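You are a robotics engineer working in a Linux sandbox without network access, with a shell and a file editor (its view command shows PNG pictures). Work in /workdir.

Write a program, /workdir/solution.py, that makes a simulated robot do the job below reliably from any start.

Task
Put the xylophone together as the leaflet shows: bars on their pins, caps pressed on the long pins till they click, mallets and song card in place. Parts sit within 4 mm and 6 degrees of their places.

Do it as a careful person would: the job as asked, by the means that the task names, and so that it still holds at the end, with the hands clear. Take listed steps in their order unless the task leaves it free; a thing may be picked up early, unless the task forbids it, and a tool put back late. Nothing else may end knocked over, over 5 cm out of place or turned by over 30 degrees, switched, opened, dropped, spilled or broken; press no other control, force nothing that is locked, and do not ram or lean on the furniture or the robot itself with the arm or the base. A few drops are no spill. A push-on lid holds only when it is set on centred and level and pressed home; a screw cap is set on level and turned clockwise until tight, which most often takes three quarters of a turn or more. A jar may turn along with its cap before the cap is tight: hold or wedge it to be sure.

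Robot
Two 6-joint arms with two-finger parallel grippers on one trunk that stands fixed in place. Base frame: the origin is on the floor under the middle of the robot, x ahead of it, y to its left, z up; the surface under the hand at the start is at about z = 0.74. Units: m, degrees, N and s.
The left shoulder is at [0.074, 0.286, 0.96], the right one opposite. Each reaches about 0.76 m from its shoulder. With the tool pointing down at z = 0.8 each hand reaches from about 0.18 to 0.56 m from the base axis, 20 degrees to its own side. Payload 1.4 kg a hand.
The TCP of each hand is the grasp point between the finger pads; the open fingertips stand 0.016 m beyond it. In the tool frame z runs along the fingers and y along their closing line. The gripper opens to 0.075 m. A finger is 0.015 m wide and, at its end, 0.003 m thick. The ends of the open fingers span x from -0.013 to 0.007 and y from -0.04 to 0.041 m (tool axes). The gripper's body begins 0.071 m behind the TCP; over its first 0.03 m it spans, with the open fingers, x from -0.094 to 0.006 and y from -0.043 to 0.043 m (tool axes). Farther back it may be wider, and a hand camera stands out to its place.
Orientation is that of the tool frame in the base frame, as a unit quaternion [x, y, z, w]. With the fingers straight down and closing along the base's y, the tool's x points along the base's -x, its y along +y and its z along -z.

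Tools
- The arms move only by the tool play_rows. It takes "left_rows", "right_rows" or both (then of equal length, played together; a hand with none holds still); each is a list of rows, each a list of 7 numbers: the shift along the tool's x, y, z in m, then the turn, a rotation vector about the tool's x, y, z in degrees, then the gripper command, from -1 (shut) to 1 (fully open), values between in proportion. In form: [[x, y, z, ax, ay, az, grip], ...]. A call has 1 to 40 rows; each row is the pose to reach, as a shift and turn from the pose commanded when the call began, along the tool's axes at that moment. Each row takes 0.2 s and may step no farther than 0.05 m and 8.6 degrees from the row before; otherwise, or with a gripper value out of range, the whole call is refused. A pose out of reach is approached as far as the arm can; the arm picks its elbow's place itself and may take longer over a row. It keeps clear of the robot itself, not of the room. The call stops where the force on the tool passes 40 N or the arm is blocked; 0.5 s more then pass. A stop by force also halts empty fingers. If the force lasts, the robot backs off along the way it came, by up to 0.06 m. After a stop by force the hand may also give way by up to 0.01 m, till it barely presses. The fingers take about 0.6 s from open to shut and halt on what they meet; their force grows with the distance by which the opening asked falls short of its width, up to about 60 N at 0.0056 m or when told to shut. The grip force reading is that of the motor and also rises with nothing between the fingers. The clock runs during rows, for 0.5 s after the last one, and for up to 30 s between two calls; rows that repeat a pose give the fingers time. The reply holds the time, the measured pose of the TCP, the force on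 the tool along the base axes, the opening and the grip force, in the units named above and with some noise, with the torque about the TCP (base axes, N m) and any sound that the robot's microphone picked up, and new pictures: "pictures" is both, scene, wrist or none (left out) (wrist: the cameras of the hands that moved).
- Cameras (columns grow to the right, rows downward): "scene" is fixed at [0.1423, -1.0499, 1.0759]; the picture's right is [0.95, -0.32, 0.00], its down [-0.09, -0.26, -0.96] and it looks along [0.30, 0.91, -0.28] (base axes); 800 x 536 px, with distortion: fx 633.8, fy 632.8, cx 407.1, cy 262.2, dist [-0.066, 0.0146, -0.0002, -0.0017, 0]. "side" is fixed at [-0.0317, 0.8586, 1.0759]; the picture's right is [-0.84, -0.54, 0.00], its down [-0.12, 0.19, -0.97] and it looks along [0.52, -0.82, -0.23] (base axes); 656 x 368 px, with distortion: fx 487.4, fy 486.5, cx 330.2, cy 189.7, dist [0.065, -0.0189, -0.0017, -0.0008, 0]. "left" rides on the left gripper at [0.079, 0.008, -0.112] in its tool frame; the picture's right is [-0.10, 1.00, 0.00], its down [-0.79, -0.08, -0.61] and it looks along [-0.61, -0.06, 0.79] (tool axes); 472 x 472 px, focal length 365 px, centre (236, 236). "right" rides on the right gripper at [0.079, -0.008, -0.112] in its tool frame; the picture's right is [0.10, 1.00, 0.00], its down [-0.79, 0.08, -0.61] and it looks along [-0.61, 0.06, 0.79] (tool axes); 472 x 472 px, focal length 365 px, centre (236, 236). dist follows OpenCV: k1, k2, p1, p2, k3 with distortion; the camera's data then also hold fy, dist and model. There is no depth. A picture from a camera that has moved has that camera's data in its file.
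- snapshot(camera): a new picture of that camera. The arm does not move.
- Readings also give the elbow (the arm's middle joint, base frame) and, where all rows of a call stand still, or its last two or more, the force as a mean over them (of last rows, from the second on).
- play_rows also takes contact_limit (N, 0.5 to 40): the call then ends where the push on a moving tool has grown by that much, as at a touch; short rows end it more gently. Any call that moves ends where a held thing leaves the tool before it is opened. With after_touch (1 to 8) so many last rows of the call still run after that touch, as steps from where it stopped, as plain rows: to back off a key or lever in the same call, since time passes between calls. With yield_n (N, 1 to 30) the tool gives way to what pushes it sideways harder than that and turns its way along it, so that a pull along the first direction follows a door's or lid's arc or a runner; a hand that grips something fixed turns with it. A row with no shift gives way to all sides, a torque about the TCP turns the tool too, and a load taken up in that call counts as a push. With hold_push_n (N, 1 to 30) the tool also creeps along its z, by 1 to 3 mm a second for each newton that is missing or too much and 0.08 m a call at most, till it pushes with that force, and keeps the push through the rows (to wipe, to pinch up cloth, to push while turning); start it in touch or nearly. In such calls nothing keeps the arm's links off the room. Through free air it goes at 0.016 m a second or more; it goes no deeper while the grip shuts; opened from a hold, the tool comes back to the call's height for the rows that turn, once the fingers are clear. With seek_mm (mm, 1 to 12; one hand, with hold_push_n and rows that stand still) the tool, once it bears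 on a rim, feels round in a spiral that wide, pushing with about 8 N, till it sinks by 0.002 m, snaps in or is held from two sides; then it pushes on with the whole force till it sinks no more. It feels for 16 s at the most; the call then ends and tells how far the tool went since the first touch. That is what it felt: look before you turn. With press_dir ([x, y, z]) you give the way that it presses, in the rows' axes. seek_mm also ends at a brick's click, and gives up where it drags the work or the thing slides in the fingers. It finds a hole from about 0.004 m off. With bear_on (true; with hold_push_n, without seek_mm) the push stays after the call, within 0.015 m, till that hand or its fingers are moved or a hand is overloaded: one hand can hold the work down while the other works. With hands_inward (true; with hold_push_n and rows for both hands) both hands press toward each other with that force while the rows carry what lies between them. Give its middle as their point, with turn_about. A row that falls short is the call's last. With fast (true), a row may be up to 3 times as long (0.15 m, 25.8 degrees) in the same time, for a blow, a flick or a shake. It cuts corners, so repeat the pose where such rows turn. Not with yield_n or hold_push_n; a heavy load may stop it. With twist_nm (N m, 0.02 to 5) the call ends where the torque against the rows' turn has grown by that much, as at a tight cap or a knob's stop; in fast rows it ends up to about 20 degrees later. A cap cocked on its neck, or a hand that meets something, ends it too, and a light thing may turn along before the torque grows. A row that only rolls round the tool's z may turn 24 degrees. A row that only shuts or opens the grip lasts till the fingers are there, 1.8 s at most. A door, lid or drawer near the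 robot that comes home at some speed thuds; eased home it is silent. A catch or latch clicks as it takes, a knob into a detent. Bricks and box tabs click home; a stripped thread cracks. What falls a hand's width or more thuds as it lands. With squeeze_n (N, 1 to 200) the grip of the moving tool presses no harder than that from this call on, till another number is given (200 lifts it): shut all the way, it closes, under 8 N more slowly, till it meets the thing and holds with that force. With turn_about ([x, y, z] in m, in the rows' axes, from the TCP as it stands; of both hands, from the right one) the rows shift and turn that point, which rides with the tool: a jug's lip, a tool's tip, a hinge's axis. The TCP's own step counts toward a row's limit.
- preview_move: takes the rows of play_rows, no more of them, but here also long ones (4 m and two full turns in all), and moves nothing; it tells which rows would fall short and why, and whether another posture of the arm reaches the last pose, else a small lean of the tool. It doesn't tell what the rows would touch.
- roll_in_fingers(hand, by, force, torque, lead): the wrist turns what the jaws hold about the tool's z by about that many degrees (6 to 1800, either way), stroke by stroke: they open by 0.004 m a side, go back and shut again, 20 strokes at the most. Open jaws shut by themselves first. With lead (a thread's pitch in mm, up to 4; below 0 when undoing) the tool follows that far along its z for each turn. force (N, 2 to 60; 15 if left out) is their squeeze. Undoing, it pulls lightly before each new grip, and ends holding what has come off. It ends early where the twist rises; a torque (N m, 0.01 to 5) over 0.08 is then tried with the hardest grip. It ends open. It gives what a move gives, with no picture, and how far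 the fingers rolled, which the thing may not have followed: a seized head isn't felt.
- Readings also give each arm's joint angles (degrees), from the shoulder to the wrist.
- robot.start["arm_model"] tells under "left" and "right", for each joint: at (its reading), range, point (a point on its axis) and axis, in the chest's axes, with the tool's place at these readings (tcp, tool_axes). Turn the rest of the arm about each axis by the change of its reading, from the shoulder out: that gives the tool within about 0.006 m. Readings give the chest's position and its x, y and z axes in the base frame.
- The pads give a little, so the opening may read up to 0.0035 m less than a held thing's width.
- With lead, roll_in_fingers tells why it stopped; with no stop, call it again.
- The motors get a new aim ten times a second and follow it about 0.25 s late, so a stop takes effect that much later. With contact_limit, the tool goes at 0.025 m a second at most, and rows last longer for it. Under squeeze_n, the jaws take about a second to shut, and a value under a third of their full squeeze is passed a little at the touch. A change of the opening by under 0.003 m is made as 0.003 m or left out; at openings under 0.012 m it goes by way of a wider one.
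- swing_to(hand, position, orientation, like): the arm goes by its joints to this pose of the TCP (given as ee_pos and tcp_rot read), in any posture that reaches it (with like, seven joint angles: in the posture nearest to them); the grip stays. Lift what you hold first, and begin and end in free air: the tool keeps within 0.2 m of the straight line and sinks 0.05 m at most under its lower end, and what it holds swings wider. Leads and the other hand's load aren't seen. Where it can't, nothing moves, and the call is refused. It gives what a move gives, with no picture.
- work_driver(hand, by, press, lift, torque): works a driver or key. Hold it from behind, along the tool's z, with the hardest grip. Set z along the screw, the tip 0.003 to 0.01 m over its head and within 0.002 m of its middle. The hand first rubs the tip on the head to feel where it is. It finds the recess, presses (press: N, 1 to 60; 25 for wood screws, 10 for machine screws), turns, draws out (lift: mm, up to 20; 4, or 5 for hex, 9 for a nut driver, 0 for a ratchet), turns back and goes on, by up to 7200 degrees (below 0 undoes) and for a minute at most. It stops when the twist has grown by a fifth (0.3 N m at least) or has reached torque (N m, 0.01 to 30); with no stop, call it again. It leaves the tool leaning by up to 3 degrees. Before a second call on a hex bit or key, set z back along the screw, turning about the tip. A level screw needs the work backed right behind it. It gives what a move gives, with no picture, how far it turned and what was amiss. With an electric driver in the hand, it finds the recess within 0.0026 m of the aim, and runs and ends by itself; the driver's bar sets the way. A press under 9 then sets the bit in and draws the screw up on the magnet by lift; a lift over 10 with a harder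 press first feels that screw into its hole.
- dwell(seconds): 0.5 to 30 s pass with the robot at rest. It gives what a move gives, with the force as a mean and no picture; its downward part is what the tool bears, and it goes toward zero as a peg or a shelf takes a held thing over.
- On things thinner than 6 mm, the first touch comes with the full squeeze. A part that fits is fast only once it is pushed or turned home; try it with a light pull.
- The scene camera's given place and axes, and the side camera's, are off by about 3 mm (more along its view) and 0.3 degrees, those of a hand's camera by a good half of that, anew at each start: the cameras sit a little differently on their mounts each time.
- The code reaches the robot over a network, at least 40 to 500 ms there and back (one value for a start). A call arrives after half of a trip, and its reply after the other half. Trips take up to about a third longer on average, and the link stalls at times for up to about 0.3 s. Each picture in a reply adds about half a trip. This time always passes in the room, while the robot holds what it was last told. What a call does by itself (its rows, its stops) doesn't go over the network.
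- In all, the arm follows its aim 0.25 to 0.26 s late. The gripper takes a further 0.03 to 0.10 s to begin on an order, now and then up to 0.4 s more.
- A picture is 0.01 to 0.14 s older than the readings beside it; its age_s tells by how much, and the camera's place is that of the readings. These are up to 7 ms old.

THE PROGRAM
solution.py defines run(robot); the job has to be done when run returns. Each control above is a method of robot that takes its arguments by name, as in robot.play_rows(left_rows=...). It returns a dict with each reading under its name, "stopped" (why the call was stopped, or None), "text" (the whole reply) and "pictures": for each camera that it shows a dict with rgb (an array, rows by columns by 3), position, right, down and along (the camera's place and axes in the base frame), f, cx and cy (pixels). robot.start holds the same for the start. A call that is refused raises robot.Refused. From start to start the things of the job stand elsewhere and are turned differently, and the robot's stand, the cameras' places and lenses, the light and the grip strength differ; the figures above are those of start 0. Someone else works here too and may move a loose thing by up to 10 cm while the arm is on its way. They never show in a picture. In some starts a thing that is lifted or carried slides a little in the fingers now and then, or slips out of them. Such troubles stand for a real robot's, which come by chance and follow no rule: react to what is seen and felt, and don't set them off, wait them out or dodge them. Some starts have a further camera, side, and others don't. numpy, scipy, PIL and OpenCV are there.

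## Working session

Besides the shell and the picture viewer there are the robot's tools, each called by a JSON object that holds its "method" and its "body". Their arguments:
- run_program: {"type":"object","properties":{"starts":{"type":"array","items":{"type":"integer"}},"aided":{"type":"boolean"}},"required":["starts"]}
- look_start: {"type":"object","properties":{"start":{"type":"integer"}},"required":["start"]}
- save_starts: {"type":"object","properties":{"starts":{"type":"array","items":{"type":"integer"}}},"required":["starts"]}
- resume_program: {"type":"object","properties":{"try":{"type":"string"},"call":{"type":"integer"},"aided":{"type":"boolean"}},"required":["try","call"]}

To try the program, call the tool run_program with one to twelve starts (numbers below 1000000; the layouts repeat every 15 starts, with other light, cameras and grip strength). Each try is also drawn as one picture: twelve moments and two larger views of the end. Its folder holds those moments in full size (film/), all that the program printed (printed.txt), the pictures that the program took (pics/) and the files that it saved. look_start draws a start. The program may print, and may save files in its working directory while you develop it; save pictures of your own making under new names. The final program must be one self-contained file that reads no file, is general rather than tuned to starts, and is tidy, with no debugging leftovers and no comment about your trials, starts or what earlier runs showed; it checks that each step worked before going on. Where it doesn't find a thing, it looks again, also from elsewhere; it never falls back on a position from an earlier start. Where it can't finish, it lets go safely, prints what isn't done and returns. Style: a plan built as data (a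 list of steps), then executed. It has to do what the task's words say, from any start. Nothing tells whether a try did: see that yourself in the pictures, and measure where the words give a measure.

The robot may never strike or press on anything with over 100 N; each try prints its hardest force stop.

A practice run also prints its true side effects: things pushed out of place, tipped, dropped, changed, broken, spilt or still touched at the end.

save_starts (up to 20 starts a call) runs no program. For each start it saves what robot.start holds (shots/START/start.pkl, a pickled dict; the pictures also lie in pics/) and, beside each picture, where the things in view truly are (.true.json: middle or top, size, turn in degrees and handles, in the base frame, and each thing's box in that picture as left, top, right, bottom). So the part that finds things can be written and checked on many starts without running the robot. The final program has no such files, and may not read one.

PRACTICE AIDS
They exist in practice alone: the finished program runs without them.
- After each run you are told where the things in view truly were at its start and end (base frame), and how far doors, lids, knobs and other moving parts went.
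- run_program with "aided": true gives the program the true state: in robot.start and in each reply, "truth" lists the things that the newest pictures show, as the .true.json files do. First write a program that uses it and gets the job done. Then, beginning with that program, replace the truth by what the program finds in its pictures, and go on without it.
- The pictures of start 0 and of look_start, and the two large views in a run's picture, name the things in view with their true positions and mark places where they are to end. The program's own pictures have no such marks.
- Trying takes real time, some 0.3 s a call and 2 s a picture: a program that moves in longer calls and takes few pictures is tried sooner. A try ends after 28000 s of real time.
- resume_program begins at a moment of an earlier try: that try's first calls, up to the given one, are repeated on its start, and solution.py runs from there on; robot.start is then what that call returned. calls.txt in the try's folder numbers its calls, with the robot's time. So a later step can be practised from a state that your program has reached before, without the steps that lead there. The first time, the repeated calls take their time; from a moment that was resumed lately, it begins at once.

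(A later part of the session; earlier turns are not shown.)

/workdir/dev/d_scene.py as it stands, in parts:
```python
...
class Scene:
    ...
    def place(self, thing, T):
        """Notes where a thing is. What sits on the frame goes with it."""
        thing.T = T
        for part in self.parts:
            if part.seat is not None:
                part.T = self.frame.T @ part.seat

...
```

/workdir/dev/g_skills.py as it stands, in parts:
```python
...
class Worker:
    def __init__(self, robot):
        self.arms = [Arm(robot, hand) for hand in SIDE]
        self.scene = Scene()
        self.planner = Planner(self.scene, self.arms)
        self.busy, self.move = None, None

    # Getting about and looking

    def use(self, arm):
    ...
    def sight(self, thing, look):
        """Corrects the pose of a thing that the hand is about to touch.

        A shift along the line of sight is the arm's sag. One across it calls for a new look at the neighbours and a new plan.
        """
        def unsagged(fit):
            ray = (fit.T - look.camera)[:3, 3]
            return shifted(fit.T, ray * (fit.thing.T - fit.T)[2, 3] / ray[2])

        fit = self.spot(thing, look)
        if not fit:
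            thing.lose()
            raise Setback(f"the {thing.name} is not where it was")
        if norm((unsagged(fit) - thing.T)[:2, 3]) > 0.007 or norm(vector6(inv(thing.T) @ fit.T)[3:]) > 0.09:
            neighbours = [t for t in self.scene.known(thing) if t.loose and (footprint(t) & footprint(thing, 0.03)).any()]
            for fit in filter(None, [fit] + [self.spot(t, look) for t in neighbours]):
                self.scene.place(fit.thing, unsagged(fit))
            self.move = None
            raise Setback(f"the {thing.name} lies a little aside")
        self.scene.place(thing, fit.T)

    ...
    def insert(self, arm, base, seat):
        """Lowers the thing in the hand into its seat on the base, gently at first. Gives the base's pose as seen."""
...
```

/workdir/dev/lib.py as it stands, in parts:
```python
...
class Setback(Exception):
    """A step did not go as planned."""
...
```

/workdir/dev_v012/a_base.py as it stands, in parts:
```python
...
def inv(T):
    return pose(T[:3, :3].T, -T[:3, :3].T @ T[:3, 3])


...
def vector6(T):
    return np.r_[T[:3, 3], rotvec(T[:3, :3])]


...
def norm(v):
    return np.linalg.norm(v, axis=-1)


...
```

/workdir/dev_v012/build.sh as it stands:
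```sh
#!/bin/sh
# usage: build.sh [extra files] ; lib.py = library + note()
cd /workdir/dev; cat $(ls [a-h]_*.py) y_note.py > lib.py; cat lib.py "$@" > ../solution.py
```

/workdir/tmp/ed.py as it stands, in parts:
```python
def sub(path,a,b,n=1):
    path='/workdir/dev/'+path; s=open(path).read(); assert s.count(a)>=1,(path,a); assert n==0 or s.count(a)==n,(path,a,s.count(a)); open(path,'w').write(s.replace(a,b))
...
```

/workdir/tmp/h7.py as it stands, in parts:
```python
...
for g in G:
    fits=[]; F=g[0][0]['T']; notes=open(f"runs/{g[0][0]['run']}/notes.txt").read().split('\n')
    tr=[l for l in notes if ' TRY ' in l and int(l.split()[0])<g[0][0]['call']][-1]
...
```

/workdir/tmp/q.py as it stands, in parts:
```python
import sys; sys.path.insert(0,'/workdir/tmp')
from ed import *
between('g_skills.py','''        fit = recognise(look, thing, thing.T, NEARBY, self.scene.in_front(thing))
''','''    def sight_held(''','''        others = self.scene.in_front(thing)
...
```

```bash
cd /workdir; cat > tmp/e.py <<'E'
import sys; sys.path.insert(0,'/workdir/tmp')
from ed import *
sub('g_skills.py','''        if norm((unsagged(fit) - thing.T)[:2, 3]) > 0.007 or norm(vector6(inv(thing.T) @ fit.T)[3:]) > 0.09:
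''','''        shift, turn = norm((unsagged(fit) - thing.T)[:2, 3]), norm(vector6(inv(thing.T) @ fit.T)[3:])
        if shift > 0.007 + 0.004 * self.replans or turn > 0.09:
''')
sub('g_skills.py','''            self.move = None
            raise Setback(f"the {thing.name} lies a little aside")
        self.scene.place(thing, fit.T)
''','''            self.move, self.replans = None, self.replans + 1
            raise Setback(f"the {thing.name} lies a little aside")
        self.replans = 0
        self.scene.place(thing, fit.T)
''')
sub('g_skills.py','''        self.busy, self.move = None, None
''','''        self.busy, self.move, self.replans = None, None, 0
''')
E
python tmp/e.py; cd dev; ./build.sh z_log.py; cd ..; cat dev/d_scene.py | sed -n 1,47p;  sed -n 76,400p dev/d_scene.py; cat dev/a_base.py; cat tmp/fake.py | head -70
```

```text
# ----------------------------------------------------------------------------- finding the things

ON_TABLE = np.array([0.01, 0.01, 0.0003, 0.002, 0.002, 0.1])
RESTING = {"mallet": np.array([0.01, 0.01, 0.008, 0.001, 0.12, 0.1]),
           "cap": np.array([0.005, 0.005, 0.0005, 0.002, 0.002, 0.001]),
           "card": np.array([0.002, 0.0006, 0.0005, 0.035, 0.002, 0.01])}


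def fuse(start, spread, fits, T):
    """The pose that suits all fits best, from T on. It is expected at start, give or take the spread."""
    for scale in (1000.0, 100.0, 20.0):
        H = np.diag(spread ** -2)
        gradient = H @ vector6(inv(start) @ T)
        for fit in fits:
            miss, weight = vector6(inv(fit.T) @ T), fit_weight(fit)
            fit.miss = miss @ weight @ miss
            weight = weight / (1 + fit.miss / scale)
            H, gradient = H + weight, gradient + weight @ miss
        T = T @ step6(-np.linalg.solve(H, gradient))
    return T


def refine(thing, T, spread, looks, others):
    """The pose near T that suits all pictures best, and the fits that agree with it."""
    start, fits = T, []
    looks = [look for look in looks if norm(look.camera[:3, 3] - T[:3, 3]) < 0.58]
    loose = np.hypot(spread, [0.001] * 3 + [0.003] * 3)
    for reaches in ((12, 6, 3), (6, 3)):
        fits = [fit_thing(look, thing, T, loose, reaches, others) for look in looks]
        fits = [fit for fit in fits if fit and fit.share > 0.4 and fit.seen >= 10]
        T = fuse(start, spread, fits, T)
    return T, [fit for fit in fits if fit.miss < 60]


class Scene:
    """All that stands on the table."""

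    def __init__(self):
        self.frame, self.card = make_frame(), make_card()
        self.stand, self.rack, self.leaflet = make_stand(), make_rack(), make_leaflet()
        self.bars = [make_bar(i) for i in range(8)]
        self.caps = [make_cap(i) for i in range(8)]
        self.mallets = [make_mallet(i) for i in range(2)]
        self.parts = [*self.bars, *self.caps, *self.mallets, self.card]
        self.things = [self.frame, *self.bars, *self.mallets, self.stand, self.card, self.rack, self.leaflet, *self.caps]

        k = np.argmin(balls + slopes * MALLET_BALANCE + 0.02 * np.abs(slopes - T[2, 0]))
        return level @ pose(ry(-np.degrees(slopes[k])), balls[k] * UP)

    def guesses(self, thing, looks, tops):
        """Likely poses of a thing with their scores, from its pattern as seen from above. tops caches the views."""
        def seen(height, *materials):
            if height not in tops:
                tops[height] = TopView(looks, height)
            return tops[height].of(*materials)

        solid = [t for t in self.known(thing) if t.kind in ("frame", "fixture")]
        allowed = ~self.taken(solid)
        if thing is self.frame:
            bars = [bar for bar in self.bars if bar.seat is not None]
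            layers = [(seen(0.011, "warm", "felt", *(COLOURS[bar.index] for bar in bars)), thing.boxes[0], 0.015, 0.5)]
            layers += [(seen(FELT_TOP, "felt"), box, 0.02, 0.25) for box in thing.boxes[1:3]]
            layers += [(seen(0.045, COLOURS[bar.index]), Box(bar.seat[:3, 3], bar.boxes[0].half, 90), 0.012, 0.2)
                       for bar in bars[:1] + bars[-1:]]
            return search_shape(layers, range(0, 360, 4) if thing.T is None else yaw_of(thing.T) + np.arange(-60, 61, 4))
        if thing.kind == "bar":
            layer = seen(0.008, COLOURS[thing.index])
            layer[~allowed | self.taken(self.mallets)] = 0
            return search_shape([(layer, thing.boxes[0], 0.012, 1.0)], range(0, 180, 6), allowed, 2)
        if thing.kind == "mallet":
            ball, handle = seen(0.014, "red"), seen(0.014, "wood")
            others = self.taken([m for m in self.mallets if m is not thing], 0.003)
            handle[~allowed | others], ball[~allowed | others] = -0.5, -1
            found = search_shape([(ball, Box((0, 0, 0), [0.008] * 3), 0.014, 0.5), (handle, thing.boxes[1], 0.012, 0.5)],
                                 range(0, 360, 4), allowed, 2)
            return [(score, shifted(T, UP * 0.013)) for score, T in found]
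        if thing.kind == "cap":
            if "caps" not in tops:
                tops["caps"] = cv2.GaussianBlur(cap_evidence(looks), (0, 0), 0.8)
            layer = tops["caps"] * ~self.taken(solid + [c for c in self.caps if c is not thing], 0.005)
            layer *= (norm(CELLS - (0.1, 0.1)) < 0.85) & (CELLS[..., 0] > 0.19)
            cell = np.unravel_index(layer.argmax(), GRID_SHAPE)
            return [(3 * layer[cell], flat(*CELLS[cell]))]
        if thing is self.card:
            return [(1.0, shifted(self.stand.T, UP * 0.006))] if self.stand.T is not None else []
        if thing is self.leaflet:
            layer = seen(0.0, "white")
            foot = [(layer, Box((0.01, 0, 0), (0.01, 0.21, 1)), 0, 1.0), (layer, Box((-0.012, 0, 0), (0.01, 0.21, 1)), 0, -0.7)]
            ends = [(layer, Box((0.006, y, 0), (0.006, 0.012, 1)), 0, -0.15) for y in (-0.23, 0.23)]
            return search_shape(foot + ends, range(-12, 13, 2), (CELLS[..., 0] > 0.55) & (CELLS[..., 0] < 0.84))
        layer = seen(0.008, "warm")
        layer[self.taken(self.known(thing), 0.004)] = -0.5
        allowed &= norm(CELLS - (0.3, 0.1)) < 0.7
        return search_shape([(layer, thing.boxes[0], 0.015, 1.0)], range(0, 180, 4), allowed, 2)

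    def locate(self, thing, looks, tops=None):
        """Looks for a thing anywhere in these pictures. Sets its pose and tells whether it was found."""
        found, before, tops = [], thing.T, {} if tops is None else tops
        if thing is self.card:
            self.locate(self.stand, looks, tops)
        for score, T in self.guesses(thing, looks, tops):
            if score > 0.25 and not thing.outlines:
                found.append((score, T))
            elif score > 0.25:
                self.place(thing, T)
                T, fits = refine(thing, T, RESTING.get(thing.kind, ON_TABLE), looks, self.in_front(thing))
                if fits and thing.kind == "mallet":
                    T, fits = refine(thing, self.rested(thing, T), ON_TABLE, looks, self.in_front(thing))
                found += [(score * sum(fit.seen * fit.share for fit in fits), T)] * bool(fits)
        thing.score = [round(s) for s, _ in found]  # dev
        self.place(thing, max(found, key=lambda pair: pair[0])[1] if found else before)
        thing.lost = not found
        return bool(found)

    def calibrate_roughly(self, arms, looks):
        """A first calibration, on the bars that single pictures show whole."""
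        fits = []
        for bar in self.bars[1:]:
            own = [fit for look in looks for fit in first_bar_fits(look, [bar])]
            if own:
                places = np.array([fit.T[:2, 3] for fit in own])
                middle = own[np.argmin(norm(places[:, None] - places).sum(1))].T
                bar.T = flat(*middle[:2, 3], yaw_of(middle))
                for fit in own:
                    if abs(wrap(yaw_of(fit.T) - yaw_of(middle))) > 90:
                        half_turn = pose(rz(180))
                        fit.in_camera = fit.in_camera @ half_turn
                        fit.information = adjoint(half_turn) @ fit.information @ adjoint(half_turn)
                fits += [fit for fit in own if norm(fit.T[:2, 3] - middle[:2, 3]) < 0.1]
        self.adjust(arms, looks, fits)

    def calibrate_finely(self, arms, looks):
        """Calibrates on all that the pictures show of the frame and the bars."""
        for reaches, size in (((14, 7, 4), 0.01), ((5, 3), 0.004)):
            fits = [fit_thing(look, thing, thing.T, [size] * 3 + [3 * size] * 3, reaches, self.in_front(thing))
                    for look in looks for thing in [self.frame] + self.bars
                    if thing.T is not None and norm(thing.T[:3, 3] - look.camera[:3, 3]) < 0.55]
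            self.adjust(arms, looks, [fit for fit in fits if fit and fit.share > 0.5 and fit.seen > 20])

    def adjust(self, arms, looks, fits):
        self.fits = fits  # dev
        calibrate(arms, fits)
        for look in looks:
            look.camera = look.arm.camera(look.q, look.slack)

    def sketch(self, arms, looks):
        """Calibrates the arms roughly and finds about where the frame and the bars are."""
        for arm in arms:
            balance_colours(arm, looks)
        self.calibrate_roughly(arms, looks)
        tops = {}
        for thing in [self.frame] + self.bars:
            score, T = self.guesses(thing, looks, tops)[0]
            thing.T, thing.lost = (T, False) if score > 0.25 else (None, True)

    def locate_all(self, looks, held=()):
        """Finds anew all things that are not held and do not sit on the frame."""
        things = [t for t in (self.frame, self.leaflet, *self.mallets, *self.bars, self.rack, self.card, *self.caps)
                  if t.seat is None and t not in held]
        tops = {}
        for thing in things:
            thing.lost |= thing.kind in ("cap", "mallet")
        for thing in things:
            self.locate(thing, looks, tops)
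"""Puts the toy xylophone together: bars, caps, mallets and song card, in the leaflet's order."""
import re
from contextlib import suppress
from functools import lru_cache

import cv2
import numpy as np
from scipy.spatial.transform import Rotation as Rot

# ----------------------------------------------------------------------------- geometry

UP = np.array([0.0, 0.0, 1.0])
TABLE = 0.74


def rx(deg):
    c, s = np.cos(np.radians(deg)), np.sin(np.radians(deg))
    return np.array([[1, 0, 0], [0, c, -s], [0, s, c]])


def ry(deg):
    c, s = np.cos(np.radians(deg)), np.sin(np.radians(deg))
    return np.array([[c, 0, s], [0, 1, 0], [-s, 0, c]])


def rz(deg):
    c, s = np.cos(np.radians(deg)), np.sin(np.radians(deg))
    return np.array([[c, -s, 0], [s, c, 0], [0, 0, 1]])


def pose(R=np.eye(3), p=(0, 0, 0)):
    T = np.eye(4)
    T[:3, :3], T[:3, 3] = R, p
    return T


def flat(x, y, yaw=0.0, z=TABLE):
    return pose(rz(yaw), (x, y, z))


def inv(T):
    return pose(T[:3, :3].T, -T[:3, :3].T @ T[:3, 3])


def apply(T, P):
    return np.asarray(P, float) @ T[:3, :3].T + T[:3, 3]


def shifted(T, d):
    return pose(T[:3, :3], T[:3, 3] + d)


def step6(x):
    """The pose for a shift (m) and a rotation vector (rad)."""
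    return pose(cv2.Rodrigues(np.array(x[3:], float))[0], x[:3])


def rotvec(R):
    return Rot.from_matrix(R).as_rotvec()


def vector6(T):
    return np.r_[T[:3, 3], rotvec(T[:3, :3])]


def skew(v):
    return np.array([[0, -v[2], v[1]], [v[2], 0, -v[0]], [-v[1], v[0], 0]])


def adjoint(T):
    A = np.zeros((6, 6))
    A[:3, :3] = A[3:, 3:] = T[:3, :3]
    A[:3, 3:] = skew(T[:3, 3]) @ T[:3, :3]
    return A


def yaw_of(T):
    return np.degrees(np.arctan2(T[1, 0], T[0, 0]))


def levelled(T):
    return flat(*T[:2, 3], yaw_of(T))


def wrap(deg, period=360.0):
    return (deg + period / 2) % period - period / 2


def norm(v):
    return np.linalg.norm(v, axis=-1)


def unit(v):
    return v / (np.linalg.norm(v, axis=-1, keepdims=True) + 1e-12)


def tool_rot(heading, tilt, lean=0.0):
    """Fingers down, the camera behind them; tilt leans the fingers toward the heading."""
    return rz(heading) @ ry(-tilt) @ rx(lean) @ np.diag([-1.0, 1.0, -1.0])


# ----------------------------------------------------------------------------- the arms' kinematics

SIDE = {"left": 1.0, "right": -1.0}
PAN_AXIS = {hand: np.array([0.06, 0.3 * s, 0.96]) for hand, s in SIDE.items()}
L_SHOULDER, L_UPPER, L_FORE, L_RISE, L_WRIST, L_HAND, L_OFF = 0.02, 0.264, 0.245, 0.06, 0.074, 0.1664, 0.044
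LIMITS = np.array([[-148, 173], [-88, 118], [2, 175], [-88, 88], [2, 178], [-118, 118]], float)
STIFFNESS = np.array([80.0, 80.0, 80.0, 10.0, 10.0, 10.0])
TOOL_AXES = np.array([[0, 0, 1.0], [0, 1, 0], [-1, 0, 0]])
MOUNT = {"left": pose(Rot.from_quat([-0.2173, -0.2395, 0.701, 0.6357]).as_matrix(), (0.079, 0.0076, -0.1124)),
         "right": pose(Rot.from_quat([-0.2395, -0.2173, 0.6357, 0.701]).as_matrix(), (0.079, -0.0076, -0.1124))}


def chain(hand, q):
    """The tool's pose, and a point on each joint's axis with that axis."""
    s, p = SIDE[hand], PAN_AXIS[hand]
    R = rz(-s * q[0])
    points, axes = [p], [-s * UP]
    for link, angle in (((L_SHOULDER, 0, 0), q[1]), ((0, 0, L_UPPER), q[2] - 90), ((L_FORE, 0, L_RISE), q[3])):
        p = p + R @ link
        points.append(p)
        axes.append(R[:, 1])
        R = R @ ry(angle)
    p = p + L_WRIST * R[:, 0]
    axes.append(s * R[:, 2])
    R = R @ rz(s * (q[4] - 90))
    axes.append(-s * R[:, 0])
    R = R @ rx(-s * q[5])
    return pose(R @ TOOL_AXES, p + R @ (L_HAND, 0, -L_OFF)), np.array(points + [p, p]), np.array(axes)


def forward(hand, q):
    return chain(hand, q)[0]


def inverse(hand, T):
    """Joint angles for a tool pose or a stack of them; NaN where it is out of reach."""
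    s, R = SIDE[hand], T[..., :3, :3]
    w = T[..., :3, 3] - L_OFF * R[..., 0] - L_HAND * R[..., 2] - PAN_AXIS[hand]
    pan = np.arctan2(w[..., 1], w[..., 0])
    out = np.cos(pan)[..., None] * R[..., 0, :] + np.sin(pan)[..., None] * R[..., 1, :]
    across = np.cos(pan)[..., None] * R[..., 1, :] - np.sin(pan)[..., None] * R[..., 0, :]
    pitch = np.arctan2(-R[..., 2, 2], out[..., 2])
    yaw = np.arcsin(np.clip(across[..., 2], -1, 1))
    normal = np.sin(pitch)[..., None] * out + np.cos(pitch)[..., None] * R[..., 2, :]
    roll = np.arctan2(normal[..., 1], -normal[..., 0])
    r = np.hypot(w[..., 0], w[..., 1]) - L_SHOULDER - L_WRIST * np.cos(pitch)
    h = w[..., 2] + L_WRIST * np.sin(pitch)
    fore = np.hypot(L_FORE, L_RISE)
    c = (r * r + h * h - L_UPPER ** 2 - fore ** 2) / (2 * L_UPPER * fore)
    bend = np.arccos(np.where(np.abs(c) <= 1, c, np.nan))
    shoulder = np.arctan2(r, h) - np.arctan2(fore * np.sin(bend), L_UPPER + fore * np.cos(bend))
    elbow = bend + np.arctan2(L_RISE, L_FORE)
    return np.degrees(np.stack([-s * pan, shoulder, elbow, pitch - shoulder - elbow + np.pi / 2,
                                s * yaw + np.pi / 2, -s * roll], -1))


def margin(q):
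    """Degrees to the nearest joint limit."""
    return np.nan_to_num(np.minimum(q - LIMITS[:, 0], LIMITS[:, 1] - q).min(-1), nan=-999.0)


def jacobian(hand, q):
    T, points, axes = chain(hand, q)
    return np.r_[np.cross(axes, T[:3, 3] - points).T, axes.T]


def gravity_torque(hand, q):
    T, p, axes = chain(hand, q)
    masses = np.array([0, 1.5, 1.0, 0.45, 0.4, 0.7])
    centres = np.array([p[0], (p[1] + p[2]) / 2, (p[2] + p[3]) / 2, (p[3] + p[4]) / 2, p[4],
                        apply(T, (-0.035, 0, -0.1))])
    moments = np.cumsum((masses[:, None] * centres)[::-1], 0)[::-1] - np.cumsum(masses[::-1])[::-1, None] * p
    return -9.81 * (moments[:, 1] * axes[:, 0] - moments[:, 0] * axes[:, 1])

"""kinematic smoke test of the skills, with stubbed vision and random troubles"""
import sys,time,os; sys.path.insert(0,'/workdir/dev')
from u import *; import lib; from lib import *
os.chdir('/tmp')
s=int(sys.argv[1]); P=float(sys.argv[2]); rng=np.random.default_rng(s)
class Fake:
    class Refused(Exception): pass
    def __init__(f):
        f.start=start(0); f.q={h:np.delete(f.start[h+'_joint angles'],2) for h in SIDE}; f.aim=dict(f.q); f.op={h:.075 for h in SIDE}; f.heard=None; f.w=None; f.n=0; f.has={h:0 for h in SIDE}
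    def reply(f,stopped=None):
        r={'stopped':stopped,'text':'','heard':f.heard,'clock':f.n}; f.heard=None; f.n+=1; lib.LOG.append(0)
        for h in SIDE: r[h+'_joint angles']=np.insert(f.q[h],2,0); r[h+'_ee_pos']=forward(h,f.q[h])[:3,3]; r[h+'_opening']=f.op[h]
        return r
    def go(f,h,a):
        assert np.isfinite(a).all(); f.aim[h]=a; fr=FRICTION+0.1*SHOULDER*np.abs(gravity_torque(h,a)); f.q[h]=np.clip(f.q[h],a+DROOP-fr,a+DROOP+fr)
    def swing_to(f,hand,position,orientation,like): f.go(hand,np.delete(like,2)); return f.reply()
    def play_rows(f,left_rows=None,right_rows=None,**kw):
        h='left' if left_rows else 'right'; rows=np.array(left_rows or right_rows); T0=forward(h,f.aim[h])
        d=np.diff(np.r_[np.zeros((1,7)),rows],axis=0); assert norm(d[:,:3]).max()<.05 and len(rows)<=40 and np.abs(rows[:,6]).max()<=1
        for r in rows: f.go(h,inverse(h,T0@step6(np.r_[r[:3],np.radians(r[3:6])])))
        if 'squeeze_n' in kw: f.has[h]=WIDTH[f.w.move.thing.kind]*(rng.random()>P*3)
        if rows[-1,6]>-1: f.has[h]=0
        stop=None
        if f.has[h] and 'squeeze_n' not in kw and rng.random()<P: f.has[h]=0; stop='slipped'
        f.op[h]=max(f.has[h],.0375*(rows[-1,6]+1)); return f.reply(stop)
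F=Fake()
class L:
    def __init__(l,arm): l.camera=arm.camera(arm.q,arm.slack); l.arm=arm
Arm.look=lambda a:L(a)
af=Arm.aim_for
def aim_for(a,q,way=0.0,force=(0,0,0),torque=(0,0,0)):
    if force[2]<-15 and sys._getframe(1).f_code.co_name!='can_press' and rng.random()>.3: F.heard='snap'
    return af(a,q,way,force if sys._getframe(1).f_code.co_name=='can_press' else (0,0,0))
Arm.aim_for=aim_for
class Ft:
    def __init__(f,look,T,sh=.9): f.T,f.share,f.seen,f.by_colour,f.fine,f.in_camera=T,sh,50,True,(1,1),inv(look.camera)@T
lib.recognise=lambda look,t,T,sp,o=():None if rng.random()<P*2 else Ft(look,T)
lib.fit_thing=lambda look,t,T,*a:None if rng.random()<P/3 else Ft(look,T)
lib.fuse=lambda start,spread,fits,T:T
sc0,arms0=world(s); TR={t.name:t.T for t in sc0.things}
def locate(sc,t,looks,tops=None):
    T=t.T
    if T is None or t.kind not in('frame','fixture') and (footprint(t)&footprint(sc.frame,.02)).any() or t.kind=='card': T=TR[t.name]
    if t.kind=='mallet': T=sc.rested(t,T)
    sc.place(t,T); t.lost=False; t.score=[]; return True
Scene.locate=locate
def sketch(sc,arms,looks):
    for a,b in zip(arms,arms0): a.errors=b.errors
    for t in sc.things: t.T=TR[t.name]; t.lost=False
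Scene.sketch=sketch; Scene.calibrate_finely=lambda *a:None
W=Worker.__init__
def init(w,r): W(w,r); F.w=w
Worker.__init__=init
lib.save_state=lambda *a:None
t0=time.time(); open('notes.txt','w'); lib.run(F); print(s,F.n,round(time.time()-t0))
```

```bash
cd /workdir; for f in runs/0*/notes.txt; do awk -v f=$f '/ GRASP /{n++} /EVENT|SLID|LET GO|slipped/{print f, "carry", n, substr($0,1,150)}' $f; done | grep -v "out of reach\|SETBACK" | sed 's/runs\///;s/\/notes.txt//' | tail -40; ls runs | tr '\n' ' '
```

```text
012_start54 carry 20 694 SLID cap 2
012_start54 carry 23 778 SLID cap 3
012_start54 carry 24 805 SLID cap 3
012_start54 carry 31 1126 SLID song card
012_start55 carry 4 164 EVENT stopped in row 1 (left hand): the held thing left the tool; the commanded pose is now the measured one None
012_start55 carry 4 165 LET GO red bar [0.6452 0.6081 0.785 ] 0.0
012_start55 carry 17 593 SLID cap 2
012_start55 carry 19 641 SLID cap 8
012_start55 carry 24 867 SLID cap 4
012_start55 carry 28 994 SLID mallet 2
012_start56 carry 19 709 SLID cap 2
012_start56 carry 22 802 SLID mallet 2
012_start56 carry 22 807 SLID mallet 2
012_start56 carry 23 870 SLID mallet 1
014_start58 carry 16 460 SLID cap 5
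014_start58 carry 16 470 SLID cap 5
014_start58 carry 17 505 SLID cap 6
014_start59 carry 12 370 SLID teal bar
014_start59 carry 12 372 SLID teal bar
014_start59 carry 12 375 SLID teal bar
014_start62 carry 7 238 EVENT stopped in row 6 (left hand): the held thing left the tool; the commanded pose is now the measured one None
014_start62 carry 7 239 LET GO orange bar [ 0.3123 -0.1988  0.7825] 0.0
014_start62 carry 16 525 SLID cap 2
014_start62 carry 19 617 SLID cap 4
014_start62 carry 22 717 SLID cap 1
014_start62 carry 22 720 SLID cap 1
014_start65 carry 13 393 SLID cap 4
014_start65 carry 15 449 SLID cap 8
014_start65 carry 15 457 SLID cap 8
014_start67 carry 27 733 SLID mallet 2
015_start69 carry 21 592 SLID cap 4
015_start70 carry 15 453 SLID cap 5
015_start74 carry 19 535 SLID cap 2
015_start74 carry 20 566 SLID cap 5
015_start74 carry 20 570 SLID cap 5
015_start74 carry 20 586 SLID cap 5
015_start74 carry 31 1125 SLID song card
015_start80 carry 7 238 EVENT stopped in row 5 (right hand): the force on the tool passed its limit at 40 N (the readings are from after the stop); the commanded pose is 
015_start80 carry 15 495 SLID cap 6
015_start80 carry 15 528 SLID cap 6
002_start14 003_start14 003_start9 004_start14 004_start5 004_start7 005_start0 005_start1 005_start10 005_start11 005_start2 005_start3 005_start4 005_start5 005_start6 005_start7 005_start8 005_start9 006_start12 006_start13 006_start14 007_start11 007_start26 008_start11 008_start26 009_start11 010_start15 010_start17 010_start24 010_start41 011_start0 012_start45 012_start46 012_start47 012_start48 012_start49 012_start50 012_start51 012_start52 012_start53 012_start54 012_start55 012_start56 013_start54 014_start57 014_start58 014_start59 014_start60 014_start61 014_start62 014_start63 014_start64 014_start65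 014_start66 014_start67 014_start68 015_start69 015_start70 015_start71 015_start72 015_start73 015_start74 015_start75 015_start76 015_start77 015_start78 015_start79 015_start80 016_start79 017_start73 
```

```bash
cd /workdir; for f in runs/0*/notes.txt; do awk -v f=$f '/ GRASP /{n++; g=$3" "$4} /left the tool|LET GO|slipped/{print f, "carry", n, g, substr($0,1,110)}' $f; done | sed 's/runs\///;s/\/notes.txt//' | cut -c1-170; for r in 012_start55 014_start62; do grep " GRASP " runs/$r/notes.txt | head -8 | cut -c1-40 | tr '\n' ';'; echo; done; grep -h "held teal" runs/014_start59/notes.txt | cut -c1-170
```

```text
012_start53 carry 8 orange bar 200 EVENT stopped in row 1 (right hand): the held thing left the tool; the commanded pose is now the measured 
012_start53 carry 8 orange bar 200 SETBACK put the orange bar on its pins the right arm was stopped: stopped in row 1 (right hand): the held 
012_start53 carry 8 orange bar 201 LET GO orange bar [ 0.6689 -0.275   0.786 ] 0.0
012_start55 carry 4 red bar 164 EVENT stopped in row 1 (left hand): the held thing left the tool; the commanded pose is now the measured o
012_start55 carry 4 red bar 164 SETBACK put the red bar on its pins the left arm was stopped: stopped in row 1 (left hand): the held thing
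012_start55 carry 4 red bar 165 LET GO red bar [0.6452 0.6081 0.785 ] 0.0
014_start62 carry 7 orange bar 238 EVENT stopped in row 6 (left hand): the held thing left the tool; the commanded pose is now the measured o
014_start62 carry 7 orange bar 238 SETBACK put the orange bar on its pins the left arm was stopped: stopped in row 6 (left hand): the held th
014_start62 carry 7 orange bar 239 LET GO orange bar [ 0.3123 -0.1988  0.7825] 0.0
85 GRASP cap 2 left [0.3719 0.0001 0.739;103 GRASP cap 7 right [0.3237 0.0192 0.7;120 GRASP frame left [0.5272 0.1329 0.73;154 GRASP red bar left [0.6461 0.6118 0.;174 GRASP red bar left [0.6335 0.6097 0.;192 GRASP red bar left [0.4612 0.5482 0.;201 GRASP red bar left [0.3763 0.4993 0.;228 GRASP orange bar right [ 0.6406 -0.2;
85 GRASP cap 2 left [0.3778 0.2025 0.739;104 GRASP cap 8 right [0.3403 0.0984 0.7;123 GRASP frame left [0.5384 0.1574 0.73;162 GRASP red bar left [0.6229 0.4718 0.;179 GRASP red bar left [0.3391 0.5978 0.;208 GRASP orange bar right [ 0.5602 -0.2;227 GRASP orange bar left [ 0.3131 -0.20;252 GRASP orange bar left [ 0.3115 -0.20;
367 held teal bar 78/0.96(35/38) [ 1.4 -0.4 -0.3  0.1 -0.1 -0.1] 78/0.96(35/38) [ 1.5 -0.4 -0.4  0.1 -0.1 -0.1]
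370 held teal bar 42/0.51(8/38) [ 1.7 -0.1  0.9 -0.   1.4 -0.5] 81/0.98(36/38) [ 3.6 -0.4  5.6  0.4  8.9 -0.2]
372 held teal bar 42/0.53(8/38) [ 1.6 -0.2  0.8  0.   1.2 -0.3] 81/0.98(36/38) [ 3.6 -0.4  5.5  0.4  9.  -0.3]
375 held teal bar 43/0.52(9/38) [ 2.1 -0.2  1.8  0.1  3.2 -0.4] 81/0.98(36/38) [ 3.6 -0.4  5.5  0.5  9.  -0.3]
```

```bash
cd /workdir; sed -i 's/def __init__(f,look,T,sh=.9): f.T,f.share,f.seen,f.by_colour,f.fine,f.in_camera=T,sh,50,True,(1,1),inv(look.camera)@T/def __init__(f,look,T,t,sh=.9): f.thing=t; f.T,f.share,f.seen,f.by_colour,f.fine,f.in_camera=T,sh,50,True,(1,1),inv(look.camera)@T/; s/else Ft(look,T)/else Ft(look,T,t)/' tmp/fake.py; (python tmp/fake.py 14 0.01 | tail -4) & (python tmp/fake.py 4 0.0 | tail -3); wait; cat tmp/tc.py; cat dev/build.sh dev/y_note.py dev/z_log.py
```

```text
Setback: the left arm was stopped: slipped.
The xylophone is put together.
14 553 19
The xylophone is put together.
4 496 19
# usage: lines of "start  fx fy  redx redy pinkx pinky yaw  m1x m1y m2x m2y cx cy" in mm
import sys,numpy as np
for l in sys.stdin:
    v=np.array(l.split(),float)
    if not len(v): continue
    f=v[1:3]; a=np.radians(v[3]); R=np.array([[np.cos(a),-np.sin(a)],[np.sin(a),np.cos(a)]]); P=(v[4:].reshape(-1,2)-f)@R
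    print(int(v[0]),'mallets out/side',[(round(abs(p[0])-86,1),round(p[1]+93.7,1)) for p in P[:2]],'card',(P[2]-(80.5,105.3)).round(1))
#!/bin/sh
# usage: build.sh [extra files] ; lib.py = library + note()
cd /workdir/dev; cat $(ls [a-h]_*.py) y_note.py > lib.py; cat lib.py "$@" > ../solution.py

LOG, NOTE = [], []
def note(*a):
    a = [str(x) if isinstance(x, Exception) else x for x in a]; NOTE.append((len(LOG) - 1, *a))
    if LOG and a[0] != 'state':
        with open('notes.txt', 'a') as f: f.write(f'{len(LOG) - 1} ' + ' '.join(map(str, a)) + '\n')
np.set_printoptions(precision=4, suppress=True, linewidth=170)
def save_state(w, tag='', *more):
    import pickle, copy
    robot = w.arms[0].robot
    for a in w.arms: a.robot = None
    note('saved', tag, round(max(a.reply.get('clock', 0) for a in w.arms)))
    d = {'arms': [{k: v for k, v in a.__dict__.items() if k not in ('reply', 'held')} | {'held': a.held and a.held.name} for a in w.arms],
         'things': {t.name: (t.T, t.seat, t.lost) for t in w.scene.things}, 'busy': w.busy and w.busy.hand, 'extra': {k: v for k, v in w.__dict__.items() if k not in ('arms', 'scene', 'planner', 'busy', 'move')}}
    pickle.dump(d, open(f'state_{len(LOG) - 1}.pkl', 'wb'))
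    for a in w.arms: a.robot = robot
def load_state(w, d):
    robot = w.arms[0].robot; by = {t.name: t for t in w.scene.things}
    for a, v in zip(w.arms, d['arms']):
        a.__dict__.update(v); a.robot = robot; a.held = by.get(v['held'])
        if d['busy'] == a.hand: w.busy = a
    for n, v in d['things'].items(): by[n].T, by[n].seat, by[n].lost = v[0], v[1], v[2] if isinstance(v[2], bool) else v[0] is None
    w.__dict__.update(d['extra'])
def resume(robot, path):
    import pickle
    w = Worker(robot); load_state(w, pickle.load(open('/workdir/runs/' + path + '.pkl', 'rb'))); return w


# ---- development only
import pickle, time, gzip
class Logged:
    def __init__(s, robot):
        s.robot, s.start, s.Refused, s.log = robot, robot.start, robot.Refused, LOG
        s.keep('start', {}, robot.start)
    def keep(s, name, kw, r):
        r = dict(r); r['pictures'] = {c: {k: v for k, v in p.items() if k != 'rgb'} for c, p in (r.get('pictures') or {}).items()}
        t = r.get('text', ''); r['text'] = '\n'.join(l for l in t.split('\n') if not l.startswith(('left_', 'right_', 'chest', 'clock')) and 'joints allow' not in l)
        kw = {k: np.float32(v) if k.endswith('_rows') else v for k, v in kw.items()}
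        s.log.append((name, kw, r, time.process_time()))
        if r.get('stopped') or (r.get('heard') and r['heard'] != 'snap'): note('EVENT', r.get('stopped'), r.get('heard'))
    def __getattr__(s, name):
        def call(**kw):
            r = getattr(s.robot, name)(**kw); s.keep(name, kw, r); return r
        return call
_run, _print, _fit = run, print, fit_thing
def print(*a):
    if not str(a[0]).startswith('Setback'): _print(str(a[0])[:100])
def fit_thing(look, thing, T, spread, reaches=(10, 5, 3), others=(), by_colour=True):
    if reaches in ((14, 7, 4, 3), (10, 5, 3, 2)) or thing.kind == 'cap' and reaches == (14, 7, 3, 2):
        NOTE.append((len(LOG) - 1, 'fit', thing.name, T, spread, {o.name: o.T for o in others}, look.camera, look.q, look.slack))
    return _fit(look, thing, T, spread, reaches, others, by_colour)
def run(robot):
    R = Logged(robot)
    try: _run(R)
    except Exception:
        import traceback; note('CRASH', traceback.format_exc()); _print('CRASH', traceback.format_exc()[-300:])
    finally:
        with gzip.open('log.pkl.gz', 'wb') as f: pickle.dump((R.log, NOTE), f)
```

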